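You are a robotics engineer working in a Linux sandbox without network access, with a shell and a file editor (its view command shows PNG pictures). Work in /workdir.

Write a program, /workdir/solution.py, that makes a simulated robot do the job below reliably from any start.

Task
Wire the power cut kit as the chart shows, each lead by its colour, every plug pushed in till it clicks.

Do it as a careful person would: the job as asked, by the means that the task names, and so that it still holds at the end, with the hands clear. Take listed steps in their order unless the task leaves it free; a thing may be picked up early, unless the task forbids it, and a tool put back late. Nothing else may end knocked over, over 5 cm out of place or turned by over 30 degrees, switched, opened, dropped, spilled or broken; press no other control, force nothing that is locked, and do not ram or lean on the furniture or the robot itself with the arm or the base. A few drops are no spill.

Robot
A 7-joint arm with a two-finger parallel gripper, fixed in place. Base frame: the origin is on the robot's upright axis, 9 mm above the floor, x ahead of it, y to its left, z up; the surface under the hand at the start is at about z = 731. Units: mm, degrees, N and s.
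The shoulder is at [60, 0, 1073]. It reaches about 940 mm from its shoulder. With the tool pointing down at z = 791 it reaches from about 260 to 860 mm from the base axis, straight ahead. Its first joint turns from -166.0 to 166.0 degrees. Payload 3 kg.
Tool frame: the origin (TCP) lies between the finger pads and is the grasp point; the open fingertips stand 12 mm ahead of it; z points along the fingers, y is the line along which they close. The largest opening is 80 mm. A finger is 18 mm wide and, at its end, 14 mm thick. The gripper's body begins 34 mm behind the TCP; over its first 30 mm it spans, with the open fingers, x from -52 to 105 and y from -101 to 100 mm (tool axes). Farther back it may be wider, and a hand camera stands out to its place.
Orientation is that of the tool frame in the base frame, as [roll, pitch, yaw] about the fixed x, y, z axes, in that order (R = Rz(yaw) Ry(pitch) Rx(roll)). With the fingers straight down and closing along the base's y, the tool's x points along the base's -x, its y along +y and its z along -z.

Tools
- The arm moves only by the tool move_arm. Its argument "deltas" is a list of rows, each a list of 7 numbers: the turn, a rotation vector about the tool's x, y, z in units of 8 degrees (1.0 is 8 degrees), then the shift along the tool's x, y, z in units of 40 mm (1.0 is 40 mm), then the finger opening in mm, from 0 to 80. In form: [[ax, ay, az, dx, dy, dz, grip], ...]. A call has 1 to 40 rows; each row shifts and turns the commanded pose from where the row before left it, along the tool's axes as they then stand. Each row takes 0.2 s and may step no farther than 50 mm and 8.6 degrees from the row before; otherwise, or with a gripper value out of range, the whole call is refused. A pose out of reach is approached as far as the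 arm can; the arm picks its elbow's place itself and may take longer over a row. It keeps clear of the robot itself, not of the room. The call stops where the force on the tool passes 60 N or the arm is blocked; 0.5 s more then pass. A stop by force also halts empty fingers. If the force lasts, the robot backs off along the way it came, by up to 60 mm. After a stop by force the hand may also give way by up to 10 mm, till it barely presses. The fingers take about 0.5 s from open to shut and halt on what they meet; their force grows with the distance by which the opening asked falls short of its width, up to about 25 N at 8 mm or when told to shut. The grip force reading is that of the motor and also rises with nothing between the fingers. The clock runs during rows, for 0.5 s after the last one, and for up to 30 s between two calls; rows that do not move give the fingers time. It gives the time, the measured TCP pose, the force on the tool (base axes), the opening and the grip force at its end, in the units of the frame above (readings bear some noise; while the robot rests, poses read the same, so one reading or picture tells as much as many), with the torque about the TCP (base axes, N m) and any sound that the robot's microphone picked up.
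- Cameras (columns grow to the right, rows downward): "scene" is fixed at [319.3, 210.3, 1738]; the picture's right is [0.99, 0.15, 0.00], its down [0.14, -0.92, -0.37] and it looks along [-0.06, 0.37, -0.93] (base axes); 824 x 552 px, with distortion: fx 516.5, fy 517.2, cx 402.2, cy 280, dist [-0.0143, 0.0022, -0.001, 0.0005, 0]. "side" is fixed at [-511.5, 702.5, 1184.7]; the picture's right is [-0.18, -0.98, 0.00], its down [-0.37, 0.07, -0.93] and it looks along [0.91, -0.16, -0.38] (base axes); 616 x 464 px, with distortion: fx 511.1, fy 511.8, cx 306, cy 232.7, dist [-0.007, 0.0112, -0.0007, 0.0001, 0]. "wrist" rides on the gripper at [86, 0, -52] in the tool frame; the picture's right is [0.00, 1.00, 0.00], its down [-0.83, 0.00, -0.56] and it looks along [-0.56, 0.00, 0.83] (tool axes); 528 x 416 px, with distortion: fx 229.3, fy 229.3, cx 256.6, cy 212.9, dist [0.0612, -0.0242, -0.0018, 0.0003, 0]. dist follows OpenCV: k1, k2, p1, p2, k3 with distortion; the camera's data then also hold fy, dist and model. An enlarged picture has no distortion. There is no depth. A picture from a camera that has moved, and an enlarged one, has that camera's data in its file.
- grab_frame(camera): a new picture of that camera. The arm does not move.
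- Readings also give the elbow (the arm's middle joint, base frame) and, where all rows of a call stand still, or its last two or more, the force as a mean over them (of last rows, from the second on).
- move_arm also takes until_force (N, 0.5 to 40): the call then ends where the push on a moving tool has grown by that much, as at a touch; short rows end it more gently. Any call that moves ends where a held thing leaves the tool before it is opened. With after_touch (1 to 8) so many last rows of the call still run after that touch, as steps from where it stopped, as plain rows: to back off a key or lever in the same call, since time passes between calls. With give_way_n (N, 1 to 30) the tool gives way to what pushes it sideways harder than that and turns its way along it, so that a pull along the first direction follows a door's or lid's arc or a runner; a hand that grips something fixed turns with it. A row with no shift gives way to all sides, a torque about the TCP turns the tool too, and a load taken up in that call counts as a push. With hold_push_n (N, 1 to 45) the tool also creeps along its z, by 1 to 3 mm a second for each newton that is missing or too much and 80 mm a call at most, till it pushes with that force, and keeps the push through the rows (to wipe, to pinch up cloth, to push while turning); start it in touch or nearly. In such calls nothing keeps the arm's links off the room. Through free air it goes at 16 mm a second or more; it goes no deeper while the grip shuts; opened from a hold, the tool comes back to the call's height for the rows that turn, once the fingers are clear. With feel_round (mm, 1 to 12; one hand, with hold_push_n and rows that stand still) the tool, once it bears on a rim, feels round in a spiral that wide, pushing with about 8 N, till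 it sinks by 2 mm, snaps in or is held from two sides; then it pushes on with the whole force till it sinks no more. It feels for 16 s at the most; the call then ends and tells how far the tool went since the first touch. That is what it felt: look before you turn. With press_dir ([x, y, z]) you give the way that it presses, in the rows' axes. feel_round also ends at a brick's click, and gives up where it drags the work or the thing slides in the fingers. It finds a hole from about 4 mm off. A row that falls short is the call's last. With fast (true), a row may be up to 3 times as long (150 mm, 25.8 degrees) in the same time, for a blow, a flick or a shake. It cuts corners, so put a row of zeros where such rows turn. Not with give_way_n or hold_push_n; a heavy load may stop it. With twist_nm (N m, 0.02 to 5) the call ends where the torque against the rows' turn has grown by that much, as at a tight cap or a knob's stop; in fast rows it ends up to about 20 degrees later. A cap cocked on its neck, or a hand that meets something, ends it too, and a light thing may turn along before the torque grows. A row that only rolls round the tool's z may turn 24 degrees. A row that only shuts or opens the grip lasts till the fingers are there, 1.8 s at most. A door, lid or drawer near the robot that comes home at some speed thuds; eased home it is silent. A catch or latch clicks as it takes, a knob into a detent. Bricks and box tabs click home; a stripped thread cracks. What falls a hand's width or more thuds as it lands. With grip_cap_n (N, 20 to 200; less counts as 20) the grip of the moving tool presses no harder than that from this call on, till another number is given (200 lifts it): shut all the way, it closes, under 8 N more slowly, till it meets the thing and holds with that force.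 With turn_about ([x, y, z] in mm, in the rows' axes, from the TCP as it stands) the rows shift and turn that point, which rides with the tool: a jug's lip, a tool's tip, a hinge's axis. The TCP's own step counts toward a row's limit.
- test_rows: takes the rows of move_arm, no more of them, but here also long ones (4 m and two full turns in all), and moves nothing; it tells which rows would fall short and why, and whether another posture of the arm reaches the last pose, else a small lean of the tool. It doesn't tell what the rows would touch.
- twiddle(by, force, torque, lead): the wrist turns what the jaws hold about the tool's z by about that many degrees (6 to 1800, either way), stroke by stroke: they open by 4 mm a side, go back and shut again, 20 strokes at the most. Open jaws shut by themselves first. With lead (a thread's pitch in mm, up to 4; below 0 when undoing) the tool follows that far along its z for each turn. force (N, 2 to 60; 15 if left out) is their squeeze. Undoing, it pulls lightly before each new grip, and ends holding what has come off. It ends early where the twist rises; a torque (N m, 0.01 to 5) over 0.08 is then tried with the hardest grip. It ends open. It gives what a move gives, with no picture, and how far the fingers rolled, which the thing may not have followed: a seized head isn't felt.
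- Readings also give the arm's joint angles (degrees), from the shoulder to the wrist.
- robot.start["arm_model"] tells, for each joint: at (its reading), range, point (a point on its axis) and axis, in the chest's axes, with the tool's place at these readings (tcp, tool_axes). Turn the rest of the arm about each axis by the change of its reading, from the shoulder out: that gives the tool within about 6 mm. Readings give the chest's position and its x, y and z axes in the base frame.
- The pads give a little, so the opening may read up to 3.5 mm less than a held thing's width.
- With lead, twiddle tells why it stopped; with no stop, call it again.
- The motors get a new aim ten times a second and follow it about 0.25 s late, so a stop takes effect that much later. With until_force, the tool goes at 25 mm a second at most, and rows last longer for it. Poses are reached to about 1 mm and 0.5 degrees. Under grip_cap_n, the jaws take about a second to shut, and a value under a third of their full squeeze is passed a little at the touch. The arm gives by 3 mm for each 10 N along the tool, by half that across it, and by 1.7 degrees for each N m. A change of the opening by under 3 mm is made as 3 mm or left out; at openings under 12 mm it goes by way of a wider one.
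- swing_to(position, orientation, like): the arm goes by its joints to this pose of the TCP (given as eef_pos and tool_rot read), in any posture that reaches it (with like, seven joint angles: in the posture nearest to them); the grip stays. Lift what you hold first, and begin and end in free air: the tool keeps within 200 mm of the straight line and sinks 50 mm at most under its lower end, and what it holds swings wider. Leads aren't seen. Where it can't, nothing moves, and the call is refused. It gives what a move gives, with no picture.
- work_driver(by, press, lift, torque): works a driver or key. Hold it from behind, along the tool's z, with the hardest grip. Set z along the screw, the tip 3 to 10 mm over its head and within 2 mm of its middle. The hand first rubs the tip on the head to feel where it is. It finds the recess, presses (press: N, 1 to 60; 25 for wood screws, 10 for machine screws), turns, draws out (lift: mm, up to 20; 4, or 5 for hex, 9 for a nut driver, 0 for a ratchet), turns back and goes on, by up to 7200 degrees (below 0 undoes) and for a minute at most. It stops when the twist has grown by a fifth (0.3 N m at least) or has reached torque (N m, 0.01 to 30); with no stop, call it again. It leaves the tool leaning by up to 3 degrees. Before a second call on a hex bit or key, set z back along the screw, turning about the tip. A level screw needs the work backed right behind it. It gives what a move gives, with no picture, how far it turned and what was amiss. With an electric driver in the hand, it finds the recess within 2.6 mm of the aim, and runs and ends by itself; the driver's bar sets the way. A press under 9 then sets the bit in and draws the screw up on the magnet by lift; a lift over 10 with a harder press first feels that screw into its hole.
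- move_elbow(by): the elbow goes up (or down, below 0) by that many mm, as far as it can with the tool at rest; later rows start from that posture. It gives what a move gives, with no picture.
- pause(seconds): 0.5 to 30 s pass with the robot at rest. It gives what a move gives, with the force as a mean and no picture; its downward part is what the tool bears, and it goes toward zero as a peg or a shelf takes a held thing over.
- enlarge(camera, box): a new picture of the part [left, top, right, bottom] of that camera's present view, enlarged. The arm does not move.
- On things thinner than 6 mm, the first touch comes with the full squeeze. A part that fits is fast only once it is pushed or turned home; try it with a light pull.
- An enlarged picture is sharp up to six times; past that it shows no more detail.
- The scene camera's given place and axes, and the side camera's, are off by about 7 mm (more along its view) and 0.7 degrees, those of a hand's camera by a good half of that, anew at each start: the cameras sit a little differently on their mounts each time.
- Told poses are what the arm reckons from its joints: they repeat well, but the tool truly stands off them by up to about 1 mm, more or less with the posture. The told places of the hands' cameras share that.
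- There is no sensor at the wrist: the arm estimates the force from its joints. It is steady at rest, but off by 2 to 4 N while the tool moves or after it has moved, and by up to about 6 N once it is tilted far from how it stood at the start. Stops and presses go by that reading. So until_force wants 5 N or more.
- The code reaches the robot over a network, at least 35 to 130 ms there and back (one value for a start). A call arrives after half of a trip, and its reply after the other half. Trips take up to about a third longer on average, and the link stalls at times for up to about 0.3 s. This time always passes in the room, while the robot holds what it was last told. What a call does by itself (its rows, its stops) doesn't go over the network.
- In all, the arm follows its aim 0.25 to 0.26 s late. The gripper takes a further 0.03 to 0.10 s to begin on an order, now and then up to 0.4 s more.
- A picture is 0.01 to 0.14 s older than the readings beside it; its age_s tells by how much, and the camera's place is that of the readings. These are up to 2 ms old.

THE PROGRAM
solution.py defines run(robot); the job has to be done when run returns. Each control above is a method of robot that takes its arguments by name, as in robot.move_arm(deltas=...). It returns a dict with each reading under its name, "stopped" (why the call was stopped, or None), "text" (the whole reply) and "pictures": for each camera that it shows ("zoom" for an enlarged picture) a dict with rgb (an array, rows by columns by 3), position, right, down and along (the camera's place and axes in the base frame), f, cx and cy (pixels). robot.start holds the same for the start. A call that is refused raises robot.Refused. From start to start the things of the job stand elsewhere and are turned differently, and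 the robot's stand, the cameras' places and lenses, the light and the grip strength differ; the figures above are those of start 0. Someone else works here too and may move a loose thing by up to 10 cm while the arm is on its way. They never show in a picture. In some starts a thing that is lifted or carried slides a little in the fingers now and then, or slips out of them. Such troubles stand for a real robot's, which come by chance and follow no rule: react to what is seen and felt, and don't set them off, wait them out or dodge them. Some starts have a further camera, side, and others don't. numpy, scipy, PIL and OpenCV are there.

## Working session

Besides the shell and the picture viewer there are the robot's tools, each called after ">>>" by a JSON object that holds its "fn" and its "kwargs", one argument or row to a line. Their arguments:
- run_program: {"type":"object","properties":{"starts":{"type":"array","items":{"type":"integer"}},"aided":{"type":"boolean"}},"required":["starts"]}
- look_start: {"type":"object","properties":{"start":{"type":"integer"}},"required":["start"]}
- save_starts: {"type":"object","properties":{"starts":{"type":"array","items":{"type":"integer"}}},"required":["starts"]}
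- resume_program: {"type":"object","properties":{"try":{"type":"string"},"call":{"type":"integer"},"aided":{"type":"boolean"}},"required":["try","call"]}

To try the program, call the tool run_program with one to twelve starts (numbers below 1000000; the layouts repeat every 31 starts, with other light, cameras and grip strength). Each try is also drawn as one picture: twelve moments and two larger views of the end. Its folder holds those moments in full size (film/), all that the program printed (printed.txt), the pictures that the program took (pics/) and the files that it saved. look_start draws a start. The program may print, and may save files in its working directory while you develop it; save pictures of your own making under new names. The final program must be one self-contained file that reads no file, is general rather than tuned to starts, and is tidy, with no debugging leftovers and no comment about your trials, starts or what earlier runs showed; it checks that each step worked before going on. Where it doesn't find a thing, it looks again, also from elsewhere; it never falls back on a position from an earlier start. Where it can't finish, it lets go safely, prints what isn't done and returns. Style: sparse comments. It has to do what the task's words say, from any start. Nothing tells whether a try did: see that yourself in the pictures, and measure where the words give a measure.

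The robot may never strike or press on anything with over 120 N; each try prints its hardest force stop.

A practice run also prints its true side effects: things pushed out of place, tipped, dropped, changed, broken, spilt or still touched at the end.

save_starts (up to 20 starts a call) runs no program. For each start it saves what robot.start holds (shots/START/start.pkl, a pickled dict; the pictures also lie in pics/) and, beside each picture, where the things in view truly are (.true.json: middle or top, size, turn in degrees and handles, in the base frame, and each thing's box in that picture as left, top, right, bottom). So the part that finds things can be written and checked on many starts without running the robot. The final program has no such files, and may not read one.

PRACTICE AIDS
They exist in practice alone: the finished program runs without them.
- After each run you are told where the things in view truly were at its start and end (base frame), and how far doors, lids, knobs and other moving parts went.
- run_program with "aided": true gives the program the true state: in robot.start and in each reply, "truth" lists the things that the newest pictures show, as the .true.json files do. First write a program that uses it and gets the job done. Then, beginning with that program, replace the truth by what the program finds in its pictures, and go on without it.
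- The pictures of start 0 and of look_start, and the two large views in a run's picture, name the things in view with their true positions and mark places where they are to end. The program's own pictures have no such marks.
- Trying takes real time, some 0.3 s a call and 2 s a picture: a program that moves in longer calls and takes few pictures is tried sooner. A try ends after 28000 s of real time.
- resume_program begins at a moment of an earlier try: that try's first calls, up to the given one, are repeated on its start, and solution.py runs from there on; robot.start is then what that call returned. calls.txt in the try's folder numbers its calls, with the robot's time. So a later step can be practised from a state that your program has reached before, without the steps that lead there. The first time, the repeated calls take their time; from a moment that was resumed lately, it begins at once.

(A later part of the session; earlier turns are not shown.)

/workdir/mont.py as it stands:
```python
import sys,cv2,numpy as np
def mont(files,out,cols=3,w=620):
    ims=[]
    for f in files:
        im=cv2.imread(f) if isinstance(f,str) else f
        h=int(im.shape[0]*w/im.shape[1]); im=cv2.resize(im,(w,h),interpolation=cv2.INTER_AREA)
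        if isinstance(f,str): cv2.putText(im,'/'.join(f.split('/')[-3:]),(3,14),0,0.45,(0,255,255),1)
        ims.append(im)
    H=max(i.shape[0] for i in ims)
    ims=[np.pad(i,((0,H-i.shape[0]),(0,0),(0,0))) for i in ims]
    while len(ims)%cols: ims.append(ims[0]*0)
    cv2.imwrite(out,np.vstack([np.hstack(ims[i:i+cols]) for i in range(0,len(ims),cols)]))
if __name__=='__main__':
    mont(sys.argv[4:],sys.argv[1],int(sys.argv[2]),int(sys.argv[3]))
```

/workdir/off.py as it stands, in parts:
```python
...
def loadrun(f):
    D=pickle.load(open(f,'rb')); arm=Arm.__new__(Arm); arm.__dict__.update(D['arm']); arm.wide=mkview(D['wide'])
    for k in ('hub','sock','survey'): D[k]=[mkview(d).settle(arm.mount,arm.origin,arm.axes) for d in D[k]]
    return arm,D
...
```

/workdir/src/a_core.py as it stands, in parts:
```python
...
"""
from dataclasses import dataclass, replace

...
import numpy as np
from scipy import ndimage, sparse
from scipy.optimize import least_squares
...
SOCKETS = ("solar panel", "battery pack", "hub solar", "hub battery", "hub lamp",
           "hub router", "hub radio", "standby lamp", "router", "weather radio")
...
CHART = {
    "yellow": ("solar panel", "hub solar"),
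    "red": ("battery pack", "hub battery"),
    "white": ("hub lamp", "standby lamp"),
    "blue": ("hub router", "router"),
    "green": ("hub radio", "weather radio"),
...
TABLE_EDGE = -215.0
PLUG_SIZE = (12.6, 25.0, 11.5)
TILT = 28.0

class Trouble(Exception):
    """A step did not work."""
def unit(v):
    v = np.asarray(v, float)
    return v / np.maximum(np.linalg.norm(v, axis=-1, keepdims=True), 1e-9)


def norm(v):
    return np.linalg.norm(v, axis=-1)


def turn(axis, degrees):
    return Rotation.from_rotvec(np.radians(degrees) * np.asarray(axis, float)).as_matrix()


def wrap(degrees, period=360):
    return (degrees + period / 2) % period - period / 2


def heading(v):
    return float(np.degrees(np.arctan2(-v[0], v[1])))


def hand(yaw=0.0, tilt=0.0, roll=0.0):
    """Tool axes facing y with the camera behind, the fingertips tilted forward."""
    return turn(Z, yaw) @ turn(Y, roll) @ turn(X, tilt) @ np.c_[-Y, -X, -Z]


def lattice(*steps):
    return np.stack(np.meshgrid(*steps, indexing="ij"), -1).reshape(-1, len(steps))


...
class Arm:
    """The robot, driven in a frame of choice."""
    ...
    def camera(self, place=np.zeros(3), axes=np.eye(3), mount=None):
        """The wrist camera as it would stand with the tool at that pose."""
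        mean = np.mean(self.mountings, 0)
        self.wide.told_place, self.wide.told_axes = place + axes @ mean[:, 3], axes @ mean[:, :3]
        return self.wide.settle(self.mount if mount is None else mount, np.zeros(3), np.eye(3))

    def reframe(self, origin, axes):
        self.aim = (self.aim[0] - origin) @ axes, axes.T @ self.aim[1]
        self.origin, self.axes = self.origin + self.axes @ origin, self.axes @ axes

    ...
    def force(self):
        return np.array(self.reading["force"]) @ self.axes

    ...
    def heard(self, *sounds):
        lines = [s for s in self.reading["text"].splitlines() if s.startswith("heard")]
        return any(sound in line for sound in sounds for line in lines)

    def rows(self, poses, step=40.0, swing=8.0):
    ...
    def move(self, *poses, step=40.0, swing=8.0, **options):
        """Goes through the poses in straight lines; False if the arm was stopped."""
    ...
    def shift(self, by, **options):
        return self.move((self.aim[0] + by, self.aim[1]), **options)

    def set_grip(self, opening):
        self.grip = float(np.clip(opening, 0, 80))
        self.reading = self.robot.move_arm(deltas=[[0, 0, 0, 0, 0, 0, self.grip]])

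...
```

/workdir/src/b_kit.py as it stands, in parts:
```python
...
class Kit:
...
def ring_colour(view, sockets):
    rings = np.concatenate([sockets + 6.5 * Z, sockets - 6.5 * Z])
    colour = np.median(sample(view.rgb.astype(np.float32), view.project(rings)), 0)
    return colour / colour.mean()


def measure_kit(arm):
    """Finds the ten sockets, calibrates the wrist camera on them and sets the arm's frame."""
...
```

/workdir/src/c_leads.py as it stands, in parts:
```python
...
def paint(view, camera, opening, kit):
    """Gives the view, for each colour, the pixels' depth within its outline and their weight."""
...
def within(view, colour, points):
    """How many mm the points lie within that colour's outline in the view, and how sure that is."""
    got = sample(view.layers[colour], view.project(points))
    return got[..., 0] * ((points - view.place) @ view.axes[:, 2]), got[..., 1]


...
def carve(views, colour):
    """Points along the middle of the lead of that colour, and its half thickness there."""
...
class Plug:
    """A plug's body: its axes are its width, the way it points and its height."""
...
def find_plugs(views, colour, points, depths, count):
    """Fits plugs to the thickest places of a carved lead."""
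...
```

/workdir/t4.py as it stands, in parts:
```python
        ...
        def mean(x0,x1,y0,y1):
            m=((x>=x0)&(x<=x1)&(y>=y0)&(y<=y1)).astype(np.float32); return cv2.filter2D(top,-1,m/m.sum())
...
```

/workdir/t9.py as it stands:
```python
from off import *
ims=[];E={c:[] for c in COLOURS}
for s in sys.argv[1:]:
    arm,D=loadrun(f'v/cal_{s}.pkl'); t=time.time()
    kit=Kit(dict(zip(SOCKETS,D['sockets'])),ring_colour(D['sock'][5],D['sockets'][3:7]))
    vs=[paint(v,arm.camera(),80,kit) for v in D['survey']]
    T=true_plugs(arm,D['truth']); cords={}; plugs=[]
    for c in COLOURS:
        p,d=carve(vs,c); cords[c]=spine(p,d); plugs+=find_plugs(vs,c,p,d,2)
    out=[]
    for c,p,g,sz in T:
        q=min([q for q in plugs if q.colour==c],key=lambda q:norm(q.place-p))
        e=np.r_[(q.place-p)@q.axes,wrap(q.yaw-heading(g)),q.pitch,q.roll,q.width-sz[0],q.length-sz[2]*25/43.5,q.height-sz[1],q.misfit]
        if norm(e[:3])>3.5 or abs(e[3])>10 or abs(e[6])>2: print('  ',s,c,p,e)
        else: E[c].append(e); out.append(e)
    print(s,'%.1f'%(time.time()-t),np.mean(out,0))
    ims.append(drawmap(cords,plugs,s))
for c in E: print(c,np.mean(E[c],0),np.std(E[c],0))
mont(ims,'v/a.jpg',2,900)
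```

View /workdir/v/a.jpg

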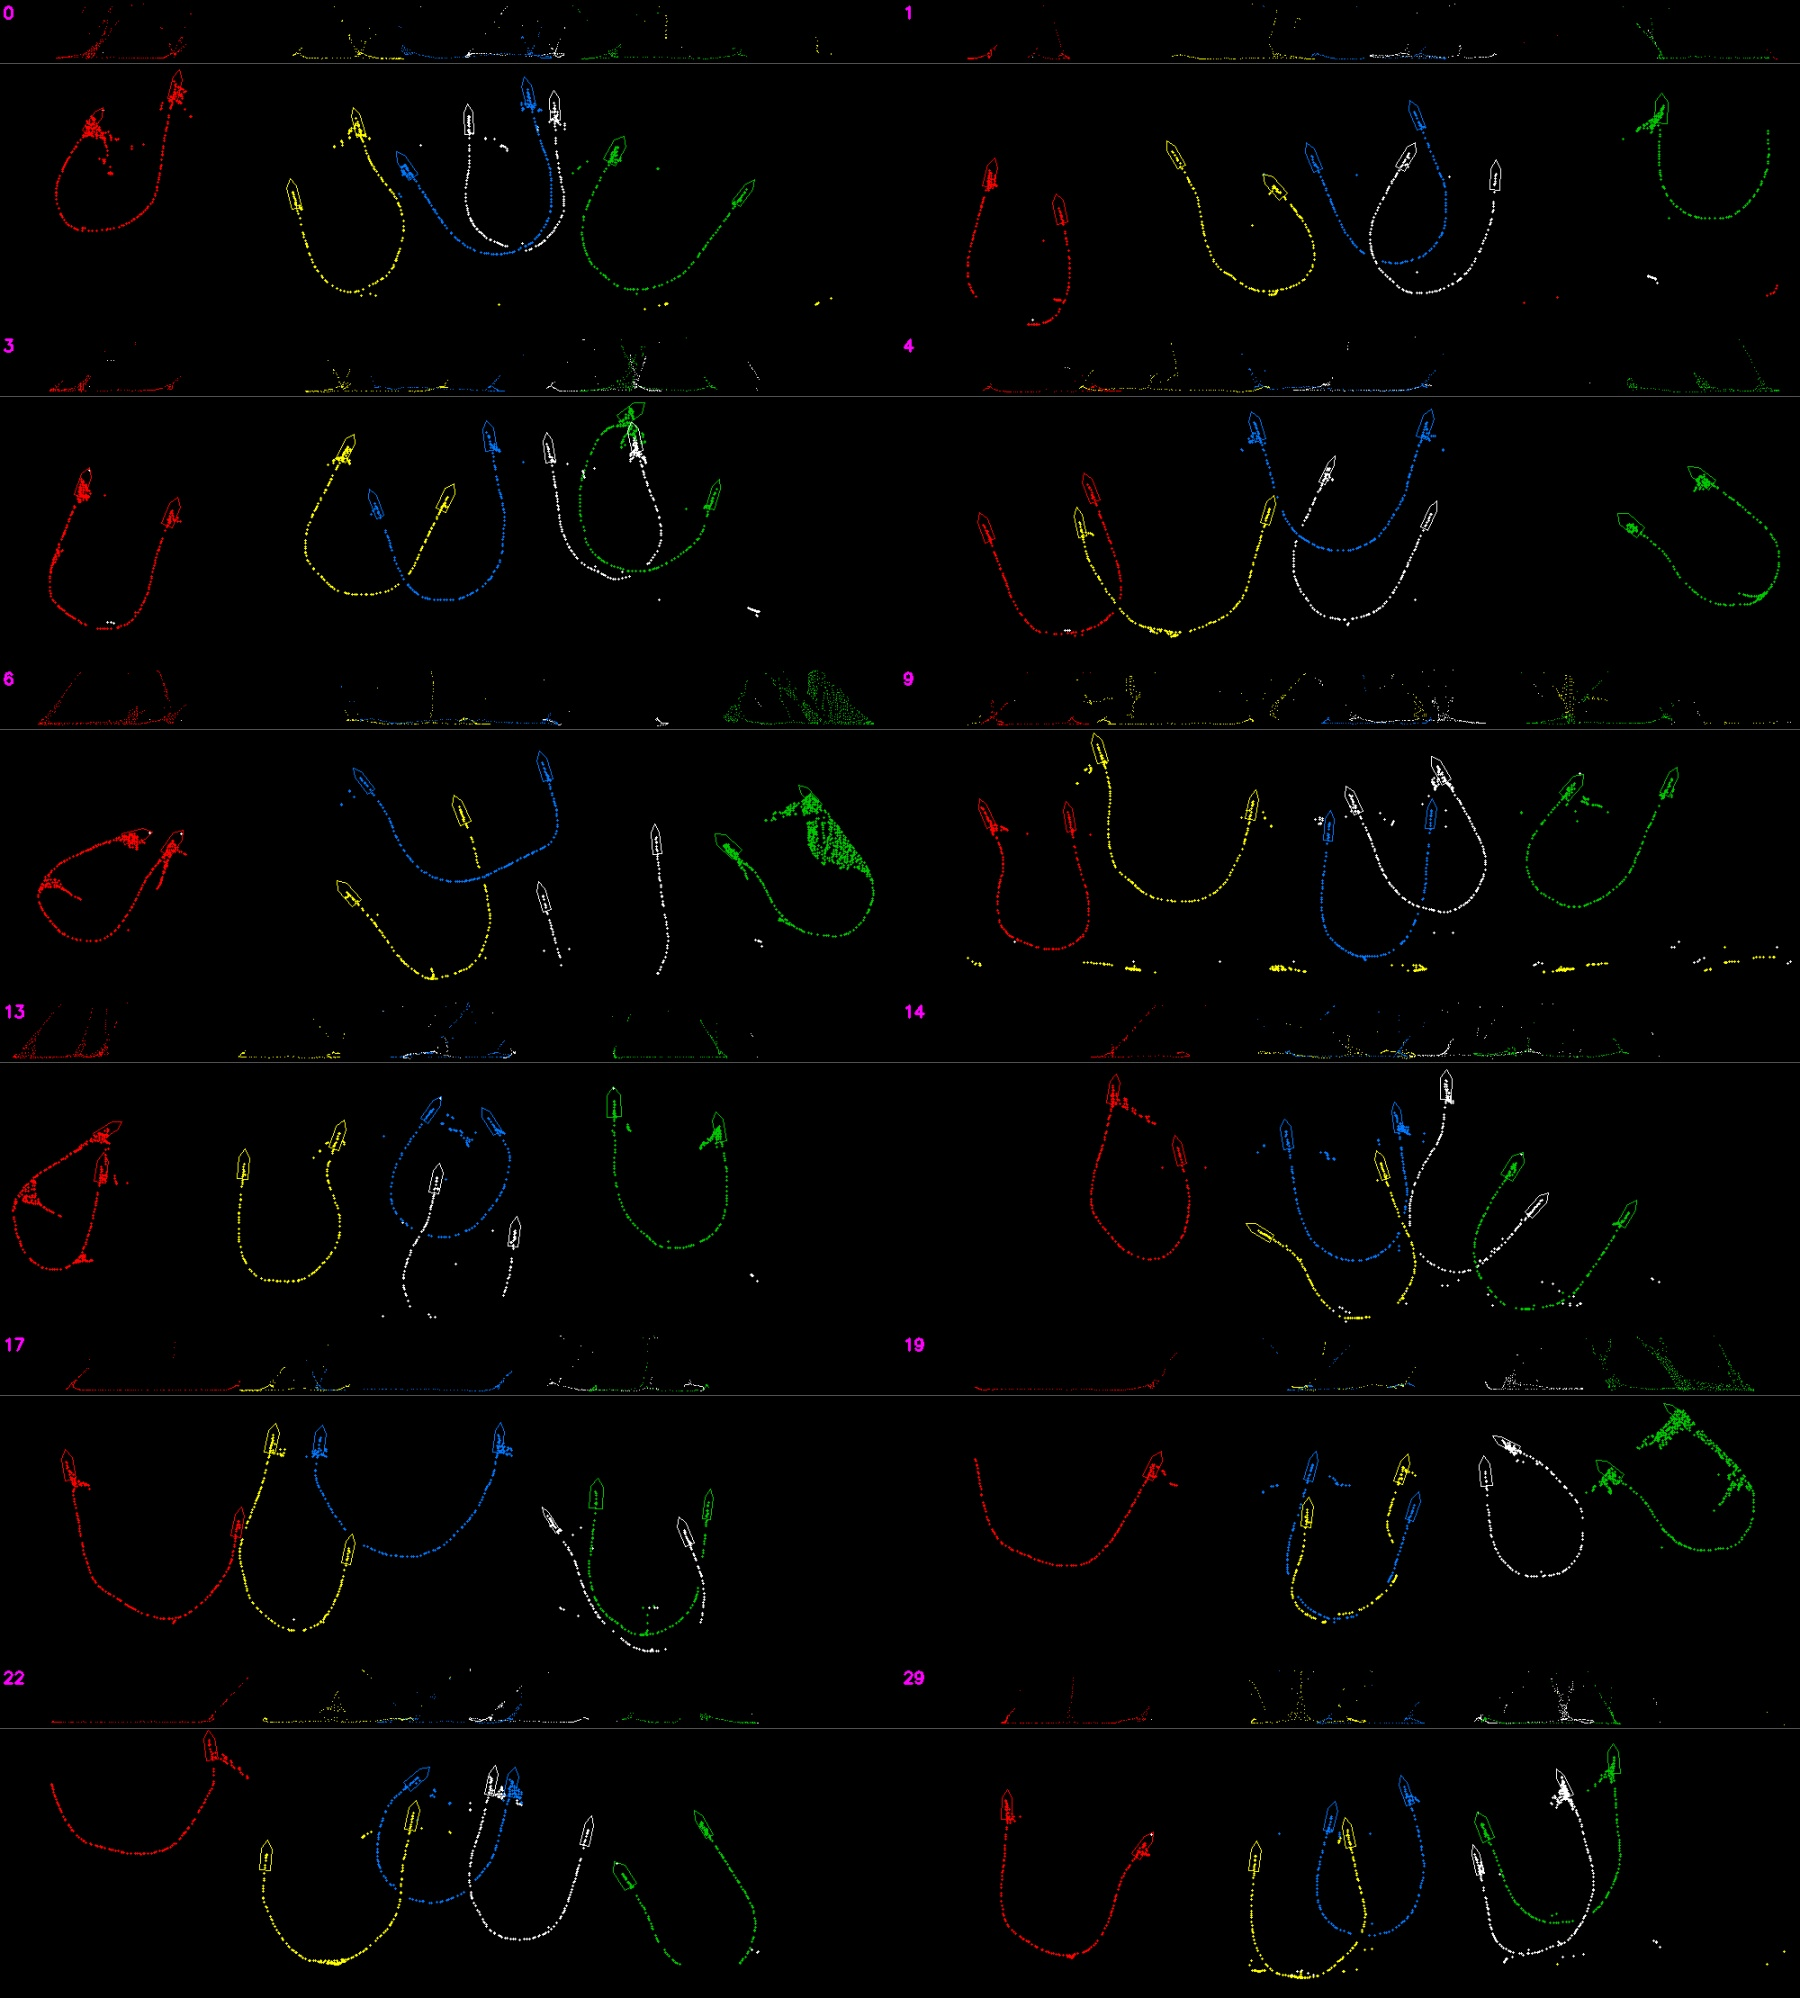

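```bash
cd /workdir && sed -i 's/spine(p,d)/p/; s/mont(ims,.v\/a.jpg.,2,900)/mont(ims[:6],"v\/a.jpg",2,800)/' t9.py && python3 t9.py 1 3 6 9 19 22 0 4 13 14 17 29
```

```text
   1 green [345.45 -54.47   5.  ] [ 0.35 -0.76  0.59 -0.84 -2.8  -2.19 -2.24 -0.59  0.14  0.37]
   1 green [467.18  -3.57   6.  ] [ 0.07 -8.7  -0.28 -6.28 -0.5  -1.21 -2.01 -0.22 -1.72  0.99]
1 1.7 [ 1.23  0.18 -0.04 -0.28 -1.9  -1.03  0.46  0.75  0.32  0.47]
   3 green [198.54 -21.45   6.  ] [-0.89  1.89 -0.94  1.16 -2.44  2.57 -2.15  0.02  0.33  0.51]
   3 green [ 291.33 -115.06    7.  ] [ 0.76  2.15 -0.89  1.16 -0.38  3.36 -2.23 -0.84 -1.82  0.48]
3 1.8 [ 0.25  0.56 -0.19 -0.95 -1.04 -0.13  0.52  0.45  0.39  0.48]
   6 green [ 309.83 -132.34    6.  ] [ 1.04 -0.11 -0.44  0.31 -2.15  2.73 -3.32 -1.78 -1.02  0.37]
   6 green [401.81 -80.27   6.  ] [ 1.59  1.51 -0.24 -1.61 -1.11 -2.17 -2.72 -0.64 -1.83  0.38]
6 1.7 [ 0.38  0.55 -0.07  0.21 -1.16 -0.47 -0.48 -0.01 -0.61  0.45]
   9 green [244.76 -67.48   6.  ] [-0.23  0.95  0.77 -0.71 -2.69 -1.51 -3.58 -1.89 -1.03  0.36]
9 1.9 [ 0.73  0.78  0.16 -0.02 -2.14 -2.37 -0.64 -0.36 -0.61  0.48]
   19 green [289.7 -87.7   6. ] [ 1.42  0.35  0.03 -0.88 -1.44 -0.32 -2.19  0.12  0.4   0.37]
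   19 green [366.36 -24.66   7.  ] [ 1.55  2.06 -0.28  1.06  0.19 -0.11 -3.36 -0.17 -1.65  0.54]
19 1.7 [ 0.49  1.09 -0.19  0.31 -2.97 -2.59  0.45  0.34  0.34  0.5 ]
   22 red [-443.19   -4.28    6.  ] [171.86 -46.15   1.59  14.25  -3.29   0.96   0.52   0.84   0.46   0.4 ]
   22 green [ 283.47 -112.52    7.  ] [ 0.54  2.7  -0.62 -1.24  0.32 -1.16 -2.76  0.02 -1.92  0.36]
22 1.8 [-0.52  0.6   0.49  0.62 -2.13 -2.14  0.29  0.73  0.32  0.44]
0 2.0 [ 0.19  0.32 -0.41 -0.33 -1.   -0.93 -0.62 -0.36 -0.57  0.42]
4 1.9 [ 1.13  1.24  1.08 -0.12 -1.73 -1.55  0.21  0.42  0.34  0.44]
13 1.8 [ 0.1  -0.35  0.31 -0.67 -1.28 -0.04  0.17  0.82  0.25  0.49]
   14 green [ 179.58 -119.78    6.  ] [ 0.12  1.4  -0.04  0.47 -2.9  -2.25 -2.82 -1.87 -1.09  0.4 ]
14 2.0 [ 0.84  0.98  0.52  0.02 -1.28  1.15 -0.45 -0.13 -0.49  0.46]
   17 green [ 163.48 -116.5     6.  ] [-0.83  2.4  -1.02  1.35 -2.09 -3.95 -3.03 -1.33 -1.23  0.51]
   17 green [ 286.85 -129.12    6.  ] [-0.61  2.99 -0.5  -0.16 -2.16  0.68 -2.85  0.85 -1.03  0.48]
17 2.2 [-0.51  1.69 -0.36 -0.2  -0.89 -0.56 -0.48  0.03 -0.61  0.52]
   29 green [ 149.33 -115.15    6.  ] [ 1.05  1.44 -1.   -0.61  0.02  2.13 -3.24 -1.81 -1.12  0.38]
   29 green [293.03 -41.95   6.  ] [ 0.35  3.53 -1.05  0.71 -1.03 -0.48 -0.04  1.16  0.26  0.35]
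29 2.1 [ 0.14  1.14 -0.23  0.63 -2.05  0.1  -0.46 -0.4  -0.63  0.47]
yellow [ 0.38  0.74 -0.26  0.13 -1.57 -0.89  0.    0.06 -0.14  0.47] [0.94 0.91 0.57 0.79 1.29 2.55 0.48 0.57 0.47 0.04]
red [ 0.18  0.82 -0.21 -0.11 -1.21  0.24  0.01  0.01 -0.13  0.44] [0.9  0.75 0.58 1.06 1.47 2.47 0.49 0.53 0.49 0.07]
white [ 0.7   0.54  0.65 -0.1  -1.26 -1.74 -0.01  0.32 -0.14  0.54] [0.48 0.74 0.61 1.04 2.14 2.99 0.5  0.55 0.49 0.1 ]
blue [ 0.26  0.66  0.22 -0.12 -2.09 -1.3  -0.01  0.16 -0.13  0.45] [0.8  0.77 0.62 0.72 1.37 2.73 0.48 0.53 0.49 0.06]
green [ 0.4   1.03  0.13 -0.44 -2.46 -0.21 -1.07  0.7  -0.11  0.38] [0.84 0.88 0.63 0.83 1.74 2.31 0.63 1.18 0.41 0.03]
```

View /workdir/v/a.jpg

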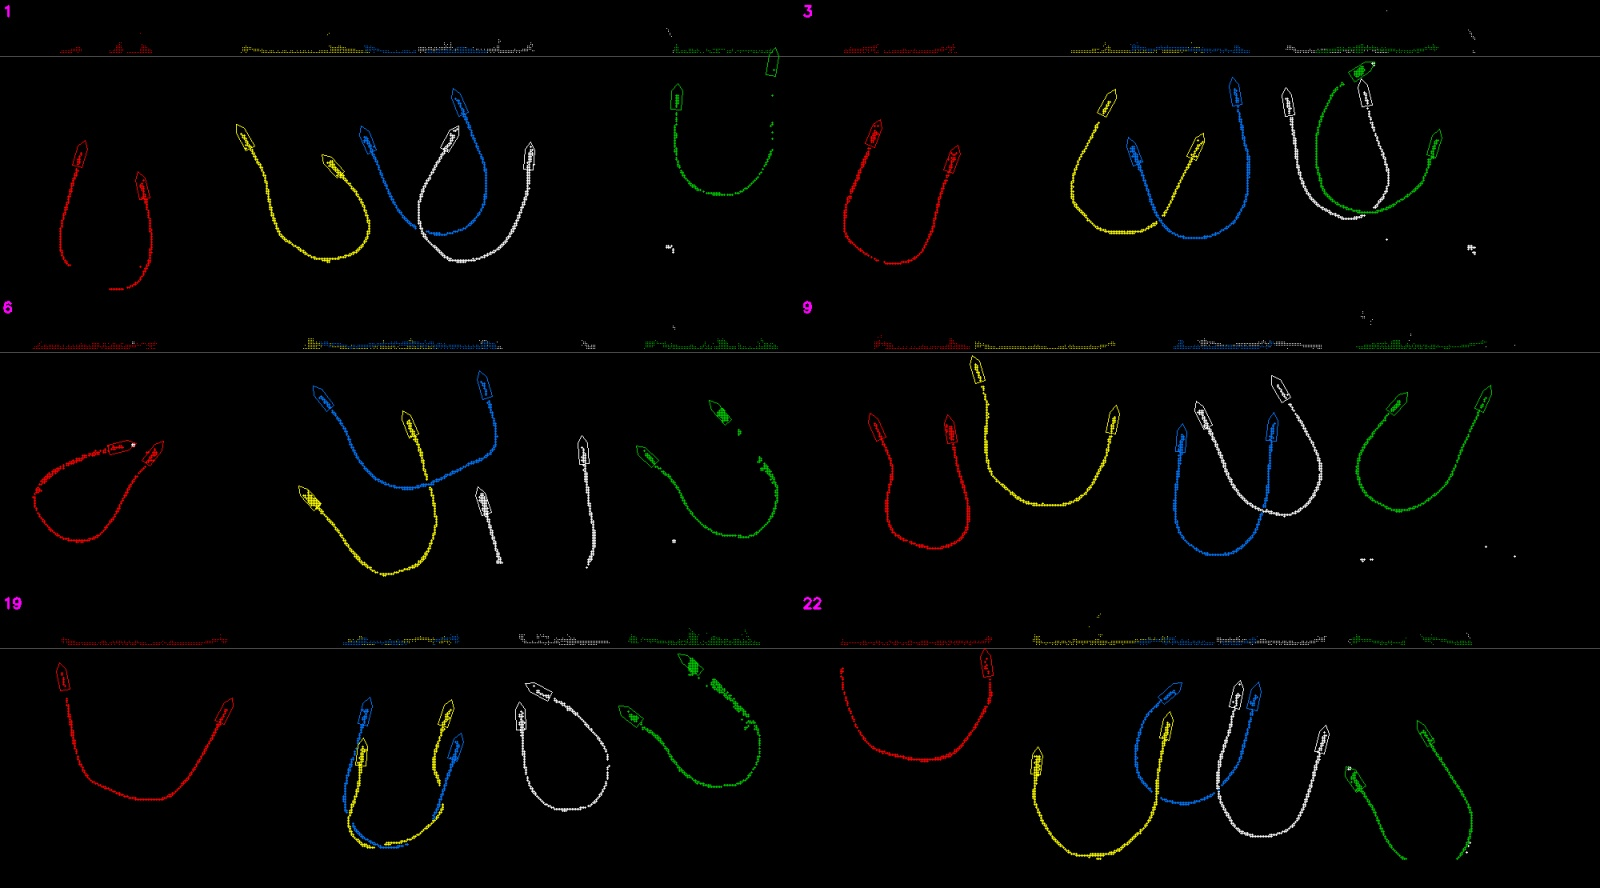

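```bash
cd /workdir && cat >> src/c_leads.py <<'EOF'


def trace(plug, points):
    """Follows the cord from the plug: its points, each with the cord's heading toward the plug."""
    way = -plug.axes[:, 1]
    line = [plug.place + 12 * way, plug.place + 20 * way]
    for _ in range(20):
        for step in (8, 14, 20, 28, 36):
            near = norm((points - line[-1] - step * way) * [1, 1, 0.6]) < 3 + 0.4 * step
            near &= (points - line[-1]) @ way > 3
            if near.any():
                line.append(points[near].mean(0))
                way = unit(line[-1] - line[-3])
                break
    return [(p, heading(a - b)) for a, p, b in zip(line, line[1:], line[2:])]


class Bench:
    """The leads as a set of views shows them."""

    def __init__(self, views, kit, seated):
        self.views, self.kit = views, kit
        self.cords, self.loose, self.seated = {}, {}, {}
        for colour, names in CHART.items():
            points, depths = carve(views, colour)
            free = [name for name in names if name not in seated]
            for name in set(names) - set(free):
                self.seated[name] = Plug(colour, kit.sockets[name] - PLUG_SIZE[1] / 2 * Y, 0.0)
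                depths[norm(points - self.seated[name].place) < 28] = 0
            plugs = find_plugs(views, colour, points, depths, len(free))
            self.cords[colour] = points
            self.loose.update(self.assign(plugs, free, points))
        for colour, points in self.cords.items():
            keep = cKDTree(points).query_ball_point(points, 16, return_length=True) > 3
            for plug in self.loose.values():
                pin = plug.place + 17 * plug.axes[:, 1]
                keep &= norm((points - plug.place)[:, :2]) > 14 if plug.colour == colour else True
                keep &= norm(points - pin) > 6 if colour == "white" else True
            self.cords[colour] = points[keep]

    @staticmethod
    def assign(plugs, names, cord):
        """Pairs a lead's plugs with its sockets: the hub's USB plug is wider, else left goes to left."""
        def leftness(plug):
            loop = cord[norm(cord - plug.place) < 220].mean(0) - plug.place
            return unit(loop) @ plug.axes[:, 0] + (0.3 * (plug.width - 13) if plug.colour == "green" else 0)

        if len(plugs) == 1 and leftness(plugs[0]) < 0:
            names = names[::-1]
        return zip(names, sorted(plugs, key=leftness, reverse=True))
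EOF
cat > src/d_plan.py <<'EOF'


# ---------------------------------------------------------------- choosing what to do

def hand_boxes(opening):
    """Pads, fingers, body, its front box, camera and wrist, as low and high corners."""
    gap = opening / 2
    return np.array([[[-9, -gap - 14, -5], [9, gap + 14, 12]],
                     [[-10, -gap - 25, -34], [10, gap + 25, -5]],
                     [[-22, -101, -100], [22, 101, -34]],
                     [[-52, -25, -80], [0, 25, -44]],
                     [[70, -14, -83], [96, 14, -49]],
                     [[-45, -45, -200], [45, 45, -100]]])


def hand_front(axes):
    """How far the hand reaches from its TCP toward the devices."""
    return (hand_boxes(30) * axes[1]).max(1).sum(1).max()


@dataclass
class Grip:
    """A way to take hold of a lead, and its plug as it lies once the fingers have shut."""
    place: np.ndarray
    yaw: float
    tilt: float
    opening: float
    plug: Plug
    cost: float
    on_cord: bool = False

    def carried(self, place, yaw):
        """The hand's place, yaw and tilt that bring the plug there, level."""
        spin, pitch = wrap(yaw - self.plug.yaw), self.plug.pitch
        offset = (self.place - self.plug.place) @ self.plug.axes
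        return place + turn(Z, yaw) @ offset, self.yaw + spin, self.tilt - pitch


def make_grip(plug, pivot, yaw, skew, tilt, offset, opening, cost, on_cord=False):
    place = pivot + turn(Z, skew) @ (plug.place - pivot)
    shut = replace(plug, place=place, yaw=plug.yaw + skew, roll=0.0)
    yaw = wrap(yaw + skew - 45) + 45
    return Grip(pivot + turn(Z, yaw) @ offset, yaw, tilt, opening, shut, cost, on_cord)


def plugging_grips(plug):
    """Grips on the body's rear half that leave room to push the plug home."""
    pivot, tilt = plug.place - 5 * plug.axes[:, 1], TILT + min(plug.pitch, 0) / 2
    width = 16.5 if plug.colour == "green" and plug.width > 12.5 else 13
    for skew, gap in lattice((0, -6, 6, -12, 12, -18, 18), (12, 8, 5)):
        yield make_grip(plug, pivot, plug.yaw, skew, tilt, [0, -7, 9.7], width + gap + 0.25 * abs(skew),
                        abs(skew) + (12 - gap) * 2 + 5 * abs(plug.pitch))


def moving_grips(plug, cord):
    """Grips that are good enough to lay the plug elsewhere: on its top, or on its cord."""
    plug = replace(plug, pitch=0.0)
    for flip, skew, tilt, gap in lattice((0, 180), (0, -15, 15, -30, 30), (0, 12), (12, 6)):
        yield make_grip(plug, plug.place, plug.yaw + flip, skew, tilt, [0, -0.2 * tilt, 11 + 0.1 * tilt],
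                        plug.width + 2 + gap + 0.3 * abs(skew), abs(skew) + 0.2 * flip + 12 - gap)
    for i, (point, yaw) in list(enumerate(cord))[1:]:
        for flip, skew, tilt in lattice((0, 180), (0, -20, 20, -40, 40), (0, 15)):
            rise = max(12.5 + 0.1 * tilt - point[2], 6)
            yield make_grip(plug, point, yaw + flip, skew, tilt, [0, -0.1 * tilt, rise], 13 + 0.3 * abs(skew),
                            15 + 6 * i + 0.4 * abs(skew) + 0.2 * flip + 0.3 * tilt, on_cord=True)


class Surroundings:
    """What is in the way of work on one loose plug."""

    def __init__(self, bench, name):
        self.plug = plug = bench.loose[name]
        self.socket = bench.kit.sockets[name]
        self.side = 1 if name == CHART[plug.colour][0] else -1
        everything = {**bench.seated, **bench.loose}
        mate = CHART[plug.colour][self.side > 0]
        self.mate, self.anchored = everything.get(mate), mate in bench.seated
        own = bench.cords[plug.colour]
        self.cord = trace(plug, own)
        near = cKDTree([plug.place, plug.place - 20 * plug.axes[:, 1]] + [p for p, _ in self.cord])
        self.foreign = np.concatenate([p for c, p in bench.cords.items() if c != plug.colour])
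        others = [p for p in everything.values() if p is not plug]
        self.hard = np.array([p.place + s * p.axes[:, 1] for p in others for s in (-7, 0, 7)] + [999 * Y])
        ends = [p.place + s * p.axes[:, 1] for p in others for s in (-22, -16, 15, 20)]
        soft = np.concatenate([self.foreign, own[near.query(own)[0] > 12], ends + [999 * Y]])
        self.soft = np.concatenate([soft] + [soft[soft[:, 2] > drop] - drop * Z for drop in range(8, 60, 8)])

    def room(self, place, yaw, tilt, opening):
        """The hand's least distance to anything that it must not touch."""
        axes, boxes = hand(yaw, tilt), hand_boxes(opening)
        if not YAW_RANGE[0] < yaw < YAW_RANGE[1]:
            return -99.0

        def distance(points, parts):
            points = (points[norm(points - place) < 150] - place) @ axes
            return norm(np.maximum(abs(points[:, None] - parts.mean(1)) - np.ptp(parts, axis=1) / 2, 0)).min(initial=99)

        return min(-place[1] - hand_front(axes) - 2, distance(self.hard, boxes) - 7, distance(self.soft, boxes[:1]) - 1.5)

    def covered(self):
        offset = (self.soft - self.plug.place) @ self.plug.axes
        return ((abs(offset[:, 0]) < 6) & (abs(offset[:, 1]) < 21) & (offset[:, 2] > 3)).sum() > 1

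    def usable(self, grips):
        rated = [(g, self.room(g.place, g.yaw, g.tilt, g.opening)) for g in grips]
        rated = [replace(g, cost=g.cost + 8 * max(5 - room, 0)) for g, room in rated
                 if room > 0 and (g.on_cord or not self.covered())]
        return sorted(rated, key=lambda g: g.cost)

    def resting_place(self, grip):
        """A cost and the hand's pose that lays the plug down in the open, facing the devices."""
        spots = lattice(self.plug.place[0] + np.arange(-180, 181, 12), np.arange(-150, -54, 12), [6.0], (0, -30, 30, -60, 60))
        places, yaws = spots[:, :3], spots[:, 3]
        free = cKDTree(np.r_[self.soft, self.hard][:, :2]).query(places[:, :2] - [0, 6])[0]
        costs = (0.15 * norm(places - self.plug.place) + 0.1 * norm(places - self.socket + 85 * Y) + 0.5 * abs(yaws)
                 + 0.3 * abs(places[:, 1] + 95) + 5 * np.maximum(44 - free, 0) + np.maximum(abs(places[:, 0]) - 380, 0))
        if self.mate is not None:
            apart = self.side * (self.mate.place[0] - places[:, 0])
            costs += 0.6 * np.maximum(50 - apart, 0)
            costs += np.maximum(norm(places - self.mate.place) - 230, 0) * (9 if self.anchored else 0.3)
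        for i in costs.argsort()[:250]:
            pose = grip.carried(places[i], yaws[i])
            if pose[0][1] > TABLE_EDGE - 20 and self.room(*pose, grip.opening) > 1:
                return costs[i], pose
        return np.inf, None

    def order_cost(self):
        """Less for a lead that is begun, lies on top and will not cross itself."""
        if self.anchored:
            return -60.0
        cost = sum(12 for p, _ in self.cord
                   if ((norm((self.foreign - p)[:, :2]) < 9) & (self.foreign[:, 2] > p[2] + 3)).sum() > 1)
        if self.mate is None:
            return cost + 150.0
        apart = self.side * (self.mate.place[0] - self.socket[0])
        return cost + 0.15 * abs(apart - 150) + np.clip(4 * (50 - apart), 0, 250)

    def choices(self):
        """(cost, grip, where to lay the plug down or None to plug it in) for the best few grips."""
        direct = [(g.cost, g, None) for g in self.usable(plugging_grips(self.plug))[:5]]
        rests = [(g, *self.resting_place(g)) for g in self.usable(moving_grips(self.plug, self.cord))[:40]]
        return direct + [(100 + g.cost + 0.5 * cost, g, pose) for g, cost, pose in rests if pose]
EOF
cat > src/e_job.py <<'EOF'


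# ---------------------------------------------------------------- the job

class Job:
    def __init__(self, robot):
        self.arm = Arm(robot)
        self.kit = self.bench = None
        self.seated = set()
        self.setbacks = Counter()

    def route(self, place, yaw, tilt):
        """Poses from the present one to that one which keep the hand off the devices."""
        start, axes = self.arm.aim
        was = wrap(heading(axes[:, 1]) - 135) + 45, np.degrees(np.arcsin(-axes[2, 0]))
        steps = int(max(norm(place - start) / 45, np.hypot(yaw - was[0], tilt - was[1]) / 7.5)) + 2
        poses = []
        for *between, y, t in np.linspace([*start, *was], [*place, yaw, tilt], steps)[1:-1]:
            between[1] = min(between[1], -hand_front(hand(y, t)) - 18)
            poses.append((between, hand(y, t)))
        return poses + [(place, hand(yaw, tilt))]

    def travel(self, place, yaw, tilt, **options):
        return self.arm.move(*self.route(np.array(place, float), yaw, tilt), step=48, **options)

    def look(self, at=None, zoom=1.0):
        return paint(self.arm.look(at, zoom), self.arm.camera(), self.arm.opening, self.kit)

    def sweep(self, left, right, shift=0):
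        """Pictures of the table between left and right, from two rows of stands."""
        stands = [(x, -115, 170, -10) if (i + shift) % 2 else (x, -215, 165, 8)
                  for i, x in enumerate(np.linspace(left, right, round((right - left) / 105) + 1))]
        self.arm.grip = 80.0
        views = []
        for x, y, z, tilt in stands[::1 if self.arm.aim[0][0] < (left + right) / 2 else -1]:
            self.travel((x, y, z), 0, tilt)
            views.append(self.look())
        return views

    def survey(self):
        """Looks at the leads: first where the loose plugs were, then, if one is missing, everywhere."""
        spans = [(-430, 430, 0), (-480, 480, 1)]
        if self.bench is not None and len(self.seated) < len(SOCKETS):
            xs = [plug.place[0] for name, plug in self.bench.loose.items() if name not in self.seated] or [0]
            spans.insert(0, (np.clip(min(xs) - 110, -430, 110), np.clip(max(max(xs) + 110, min(xs) + 210), -110, 430), 1))
        views = []
        for span in spans:
            views += self.sweep(*span)
            self.bench = Bench(views, self.kit, self.seated)
            if len(self.bench.loose) + len(self.seated) == len(SOCKETS):
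                break

    def touch_table(self):
        """Feels for the table in an open place and makes it the frame's z = 0."""
        arm = self.arm
        things = np.concatenate([*self.bench.cords.values(), [p.place for p in self.bench.loose.values()] + [Y]])
        spots = lattice(np.arange(-300, 301, 10), np.arange(-150, -49, 10), [0])
        merits = np.minimum(cKDTree(things).query(spots)[0], 55) - 0.03 * abs(spots[:, 0])
        arm.grip = 14.0
        for _ in range(3):
            spot = spots[merits.argmax()]
            merits[norm(spots - spot) < 50] -= 99
            self.travel(spot + 70 * Z, 0, 20)
            if arm.shift(-48 * Z, until_force=GUARD) and not arm.shift(-16 * Z, step=0.8, until_force=6):
                level = arm.pose[0][2] - FINGER_DROP
                arm.reframe(level * Z, np.eye(3))
                self.kit.sockets = {name: place - level * Z for name, place in self.kit.sockets.items()}
                arm.shift(70 * Z)
                views = [view.settle(arm.mount, arm.origin, arm.axes) for view in self.bench.views]
                self.bench = Bench(views, self.kit, self.seated)
                return
            arm.shift(70 * Z)
        raise Trouble("the table was not felt")

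    def choose(self):
        choices = []
        for name in self.bench.loose:
            near = Surroundings(self.bench, name)
            order = near.order_cost()
            for cost, grip, rest in near.choices():
                kind = "plug in" if rest is None else "pull" if grip.on_cord else "lift"
                choices.append((order + cost + 70 * self.setbacks[name, kind], name, kind, near, grip, rest))
        for _, name, kind, near, grip, rest in sorted(choices, key=lambda c: c[0])[:60]:
            if self.arm.reaches(self.route(grip.place, grip.yaw, grip.tilt)):
                self.setbacks[name, kind] += 1
                return name, near, grip, rest
        raise Trouble("no loose plug can be taken")

    def take(self, plug, grip):
        arm = self.arm
        arm.grip = float(grip.opening)
        self.travel([*grip.place[:2], HOVER], grip.yaw, grip.tilt)
        depths, weights = within(self.look(plug.place, 2.5), plug.colour, plug.points(lattice([0], (-0.6, 0, 0.6), [0])))
        if ((depths < 1.5) & (weights > 0.9)).any() and not grip.on_cord:
            raise Trouble(f"the {plug.colour} plug has moved")
        if not arm.move((grip.place + 8 * Z, arm.aim[1]), until_force=GUARD):
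            raise Trouble("the fingers met something")
        arm.aim = arm.pose
        if not arm.move((grip.place, hand(grip.yaw, grip.tilt)), step=2, until_force=GUARD):
            if arm.pose[0][2] > grip.place[2] + 1.5:
                raise Trouble("the fingers met something")
            arm.shift(0.7 * Z)
        arm.set_grip(0)
        if not (1 < arm.opening < 7 if grip.on_cord else 9 < arm.opening < 28):
            raise Trouble(f"the {plug.colour} lead is not between the fingers")
        return replace(grip, place=np.r_[grip.place[:2], arm.pose[0][2]])

    def carry(self, place, yaw, tilt, height):
        arm, width = self.arm, self.arm.opening
        if not (arm.shift((height - arm.aim[0][2]) * Z, until_force=SNAG)
                and self.travel([*place[:2], height], yaw, tilt, until_force=SNAG)) or arm.opening < 0.4 * width:
            raise Trouble("the lead caught on something or slipped out")

    def lay_down(self, place, yaw, tilt):
        self.carry(place, yaw, tilt, 55)
        self.arm.move((place + Z, self.arm.aim[1]), until_force=GUARD)

    def let_go(self):
        arm = self.arm
        if arm.grip == 0:
            arm.set_grip(max(arm.opening + 8, 14))
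        place, axes = arm.aim
        back = place - 22 * axes[:, 2]
        back[1] = min(back[1], place[1])
        arm.move((back, axes), ([back[0], back[1] - 8, max(HOVER, back[2])], axes))

    def plug_in(self, name, grip):
        arm = self.arm
        seat, yaw, tilt = grip.carried(self.kit.sockets[name] - PLUG_SIZE[1] / 2 * Y, 0)
        axes = hand(yaw, tilt)
        self.carry(seat - 24 * Y, yaw, tilt, 68)
        arm.move((seat - 18 * Y, axes), until_force=SNAG)
        for miss in MISSES:
            arm.settle(seat - 14 * Y + miss, axes)
            arm.shift(13 * Y, step=1.2, until_force=6)
            clicked = arm.heard("snap", "click") or arm.press(Y, 30, feel_round=4)
            arm.ease()
            if clicked:
                self.seated.add(name)
                return
            arm.shift((seat[1] - 14 - arm.aim[0][1]) * Y, step=5)
        raise Trouble(f"the plug did not go into the {name} socket")

    def step(self):
        name, near, grip, rest = self.choose()
        try:
            grip = self.take(near.plug, grip)
            try:
                if rest is None:
                    return self.plug_in(name, grip)
            except Trouble as trouble:
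                print(trouble)
                rest = near.resting_place(grip)[1]
            self.lay_down(*rest)
        except Trouble as trouble:
            print(trouble)
        finally:
            self.let_go()

    def run(self):
        self.kit = measure_kit(self.arm)
        self.survey()
        self.touch_table()
        for _ in range(MOST_STEPS):
            self.step()
            self.survey()
            if len(self.seated) == len(SOCKETS):
                break


def run(robot):
    job = Job(robot)
    try:
        job.run()
    except Trouble as trouble:
        print(trouble)
    print("Not plugged in:", [name for name in SOCKETS if name not in job.seated])
EOF
python3 - <<'EOF'
s=open('src/a_core.py').read()
s=s.replace('from dataclasses','from collections import Counter\nfrom dataclasses').replace('ndimage, sparse','ndimage')
s=s.replace('TILT = 28.0','''TILT = 29.0
FINGER_DROP = 13.9
YAW_RANGE = (-110, 200)
HOVER = 85.0
GUARD = 9
SNAG = 14
MOST_STEPS = 18
MISSES = [0 * Z]''')
s=s.replace('''    def set_grip(''','''    def reaches(self, poses):
        self.tested = self.robot.test_rows(deltas=self.rows(poses, 48)[:40])
        return True

    def settle(self, place, axes):
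        """Goes to a pose in free air, and corrects what is left over."""
        for _ in range(3):
            self.aim = self.pose
            if norm(self.aim[0] - place) > 0.3:
                self.move((place, axes), step=8)

    def press(self, way, force, **options):
        """Pushes with that force; True if something clicked home."""
        self.reading = self.robot.move_arm(deltas=[[0, 0, 0, 0, 0, 0, self.grip]] * 3, hold_push_n=force,
                                           press_dir=(way @ self.aim[1]).tolist(), **options)
        self.aim = self.pose
        return self.heard("snap", "click")

    def ease(self):
        """Takes a push along y off."""
        for _ in range(4):
            if self.force[1] < -6:
                self.shift(0.2 * (self.force[1] + 2) * Y)

    def set_grip(''')
open('src/a_core.py','w').write(s)
EOF
cat > src/debug.py <<'EOF'


# ---- debug
import pickle,time,builtins
np.set_printoptions(precision=1,suppress=True,linewidth=200)
_L=open('log.txt','w'); _J=[]; _T=[None]; _N=[0]
def log(*a): builtins.print(*a,file=_L,flush=True)
def print(*a): log('PRINT',*a); builtins.print(*a)
class Spy:
    def __init__(s,r): s.r=r; s.start=r.start; s.Refused=r.Refused
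    def __getattr__(s,n):
        def f(**k):
            r=getattr(s.r,n)(**k); _N[0]+=1
            if n=='move_arm':
                a=_J[0].arm; ax=a.axes.T@Rotation.from_euler("xyz",r["tool_rot"],degrees=True).as_matrix()
                extra=[l for l in r['text'].splitlines() if not l.startswith(('clock','eef_pos','tool_rot','force:','moment','opening','grip_force','joint','elbow','chest'))]
                log('   #%d %.0fs'%(_N[0],r['clock']),len(k['deltas']),{x:k[x] for x in k if x not in('deltas','press_dir')} or '',(np.array(r['eef_pos'])-a.origin)@a.axes,'y%.1f t%.1f'%(wrap(heading(ax[:,1])-90),np.degrees(np.arcsin(-ax[2,0]))),'F',np.array(r['force'])@a.axes,'o',r['opening'],'STOP' if r['stopped'] else '',' | '.join(extra))
            if n=='test_rows': log('   test',{x:r[x] for x in r if x!='pictures'})
            return r
        return f
_init=Job.__init__
def _i(s,r): _J.append(s); _init(s,Spy(r)); s.n=0
Job.__init__=_i
def _wrap(name,after=None):
    old=getattr(Job,name)
    def f(s,*a,**k):
        log(name,*[x for x in a if isinstance(x,str)]); r=old(s,*a,**k)
        if after: after(s,r)
        return r
    setattr(Job,name,f)
def _dump(s,r):
    s.n+=1
    vs=[{k:(cv2.imencode('.png',x)[1] if k=='rgb' else x) for k,x in v.__dict__.items() if k!='layers'} for v in s.bench.views]
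    pickle.dump(dict(views=vs,kit=s.kit.__dict__,seated=set(s.seated),setbacks=dict(s.setbacks),arm={k:v for k,v in s.arm.__dict__.items() if k in('origin','axes','mount','mountings','aim')},wide={k:v for k,v in s.arm.wide.__dict__.items()},
        cords=s.bench.cords,loose={n:p.__dict__ for n,p in s.bench.loose.items()}),open('bench%02d.pkl'%s.n,'wb'))
    log('BENCH',s.n,len(vs),'views',len(s.bench.loose),'loose',len(s.seated),'seated')
    if s.n==1: log('sockets',np.array(list(s.kit.sockets.values())).T,'mount',s.arm.mount)
def _chosen(s,r):
    name,near,g,rest=r; p=near.plug
    log('CHOSE',name,p.colour,p.place,'yaw %.0f pitch %.0f roll %.0f w %.1f mis %.2f'%(p.yaw,p.pitch,p.roll,p.width,p.misfit),'| grip',g.place,'yaw %.0f tilt %.0f o %.0f cost %.0f'%(g.yaw,g.tilt,g.opening,g.cost),'CORD' if g.on_cord else '','REST %s %.0f'%(rest[0],rest[1]) if rest else '')
_wrap('survey',_dump); _wrap('choose',_chosen)
for _n in('take','plug_in','lay_down','let_go','touch_table'): _wrap(_n)
EOF
cat > build.sh <<'EOF'
#!/bin/sh
cd /workdir; cat src/[a-z]_*.py "$@" > solution.py; python3 -m py_compile solution.py
EOF
chmod +x build.sh; ./build.sh src/debug.py
cat > t10.py <<'EOF'
from off import *
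for s in sys.argv[1:]:
    arm,D=loadrun(f'v/cal_{s}.pkl'); t=time.time()
    kit=Kit(dict(zip(SOCKETS,D['sockets'])),ring_colour(D['sock'][5],D['sockets'][3:7]))
    b=Bench([paint(v,arm.camera(),80,kit) for v in D['survey']],kit,set()); out=[]
    for n in b.loose:
        S=Surroundings(b,n); ch=sorted(S.choices(),key=lambda c:c[0])
        out.append('%s%s:%.0f+%s'%(S.plug.colour[0],'RL'[S.side>0],S.order_cost(),'%.0f%s'%(ch[0][0],'' if ch[0][2] is None else 'C' if ch[0][1].on_cord else 'T') if ch else 'none'))
    print(s,'%.1f'%(time.time()-t),*out)
EOF
python3 t10.py 0 1 3 4 6 9 13 14 17 19 22 29
```

```text
0 3.0 yL:5+3 yR:9+10 rL:292+12 rR:31+6 wL:5+1 wR:14+none bL:32+29 bR:18+none gL:14+13 gR:2+3
1 2.7 yL:8+9 yR:5+6 rL:294+1 rR:32+12 wL:2+1 wR:8+6 bL:98+18 bR:17+21 gL:36+14 gR:277+none
3 3.0 yL:20+4 yR:96+10 rL:292+0 rR:33+8 wL:8+9 wR:77+1 bL:205+2 bR:24+9 gL:9+157C gR:5+2
4 2.9 yL:7+50 yR:10+66 rL:289+11 rR:56+129T wL:33+1 wR:5+13 bL:42+7 bR:27+14 gL:24+3 gR:207+2
6 2.6 yL:22+4 yR:122+21 rL:292+8 rR:24+45 wL:12+9 wR:15+14 bL:13+10 bR:26+13 gL:26+11 gR:209+6
9 2.9 yL:4+16 yR:7+13 rL:293+2 rR:32+10 wL:7+27 wR:0+31 bL:22+8 bR:39+4 gL:18+19 gR:12+28
13 2.9 yL:2+16 yR:0+7 rL:304+59 rR:29+11 wL:12+10 wR:3+15 bL:203+8 bR:15+19 gL:11+9 gR:2+13
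14 3.2 yL:50+3 yR:169+174T rL:270+1 rR:11+4 wL:32+7 wR:27+3 bL:176+7 bR:58+12 gL:11+23 gR:14+20
17 2.8 yL:27+13 yR:5+7 rL:281+15 rR:35+167C wL:17+8 wR:40+187C bL:168+3 bR:33+7 gL:8+10 gR:49+45
19 2.6 yL:41+153T yR:313+26 rL:279+5 rR:35+10 wL:4+41 wR:197+144C bL:109+7 bR:18+none gL:20+7 gR:125+175C
22 2.6 yL:14+7 yR:4+18 rR:150+22 wL:0+194C wR:6+12 bL:102+48 bR:53+218C gL:8+20 gR:28+2
29 2.8 yL:20+4 yR:132+50 rL:280+17 rR:28+4 wL:13+158C wR:159+14 bL:159+137C bR:15+14 gL:45+123T gR:27+5
```

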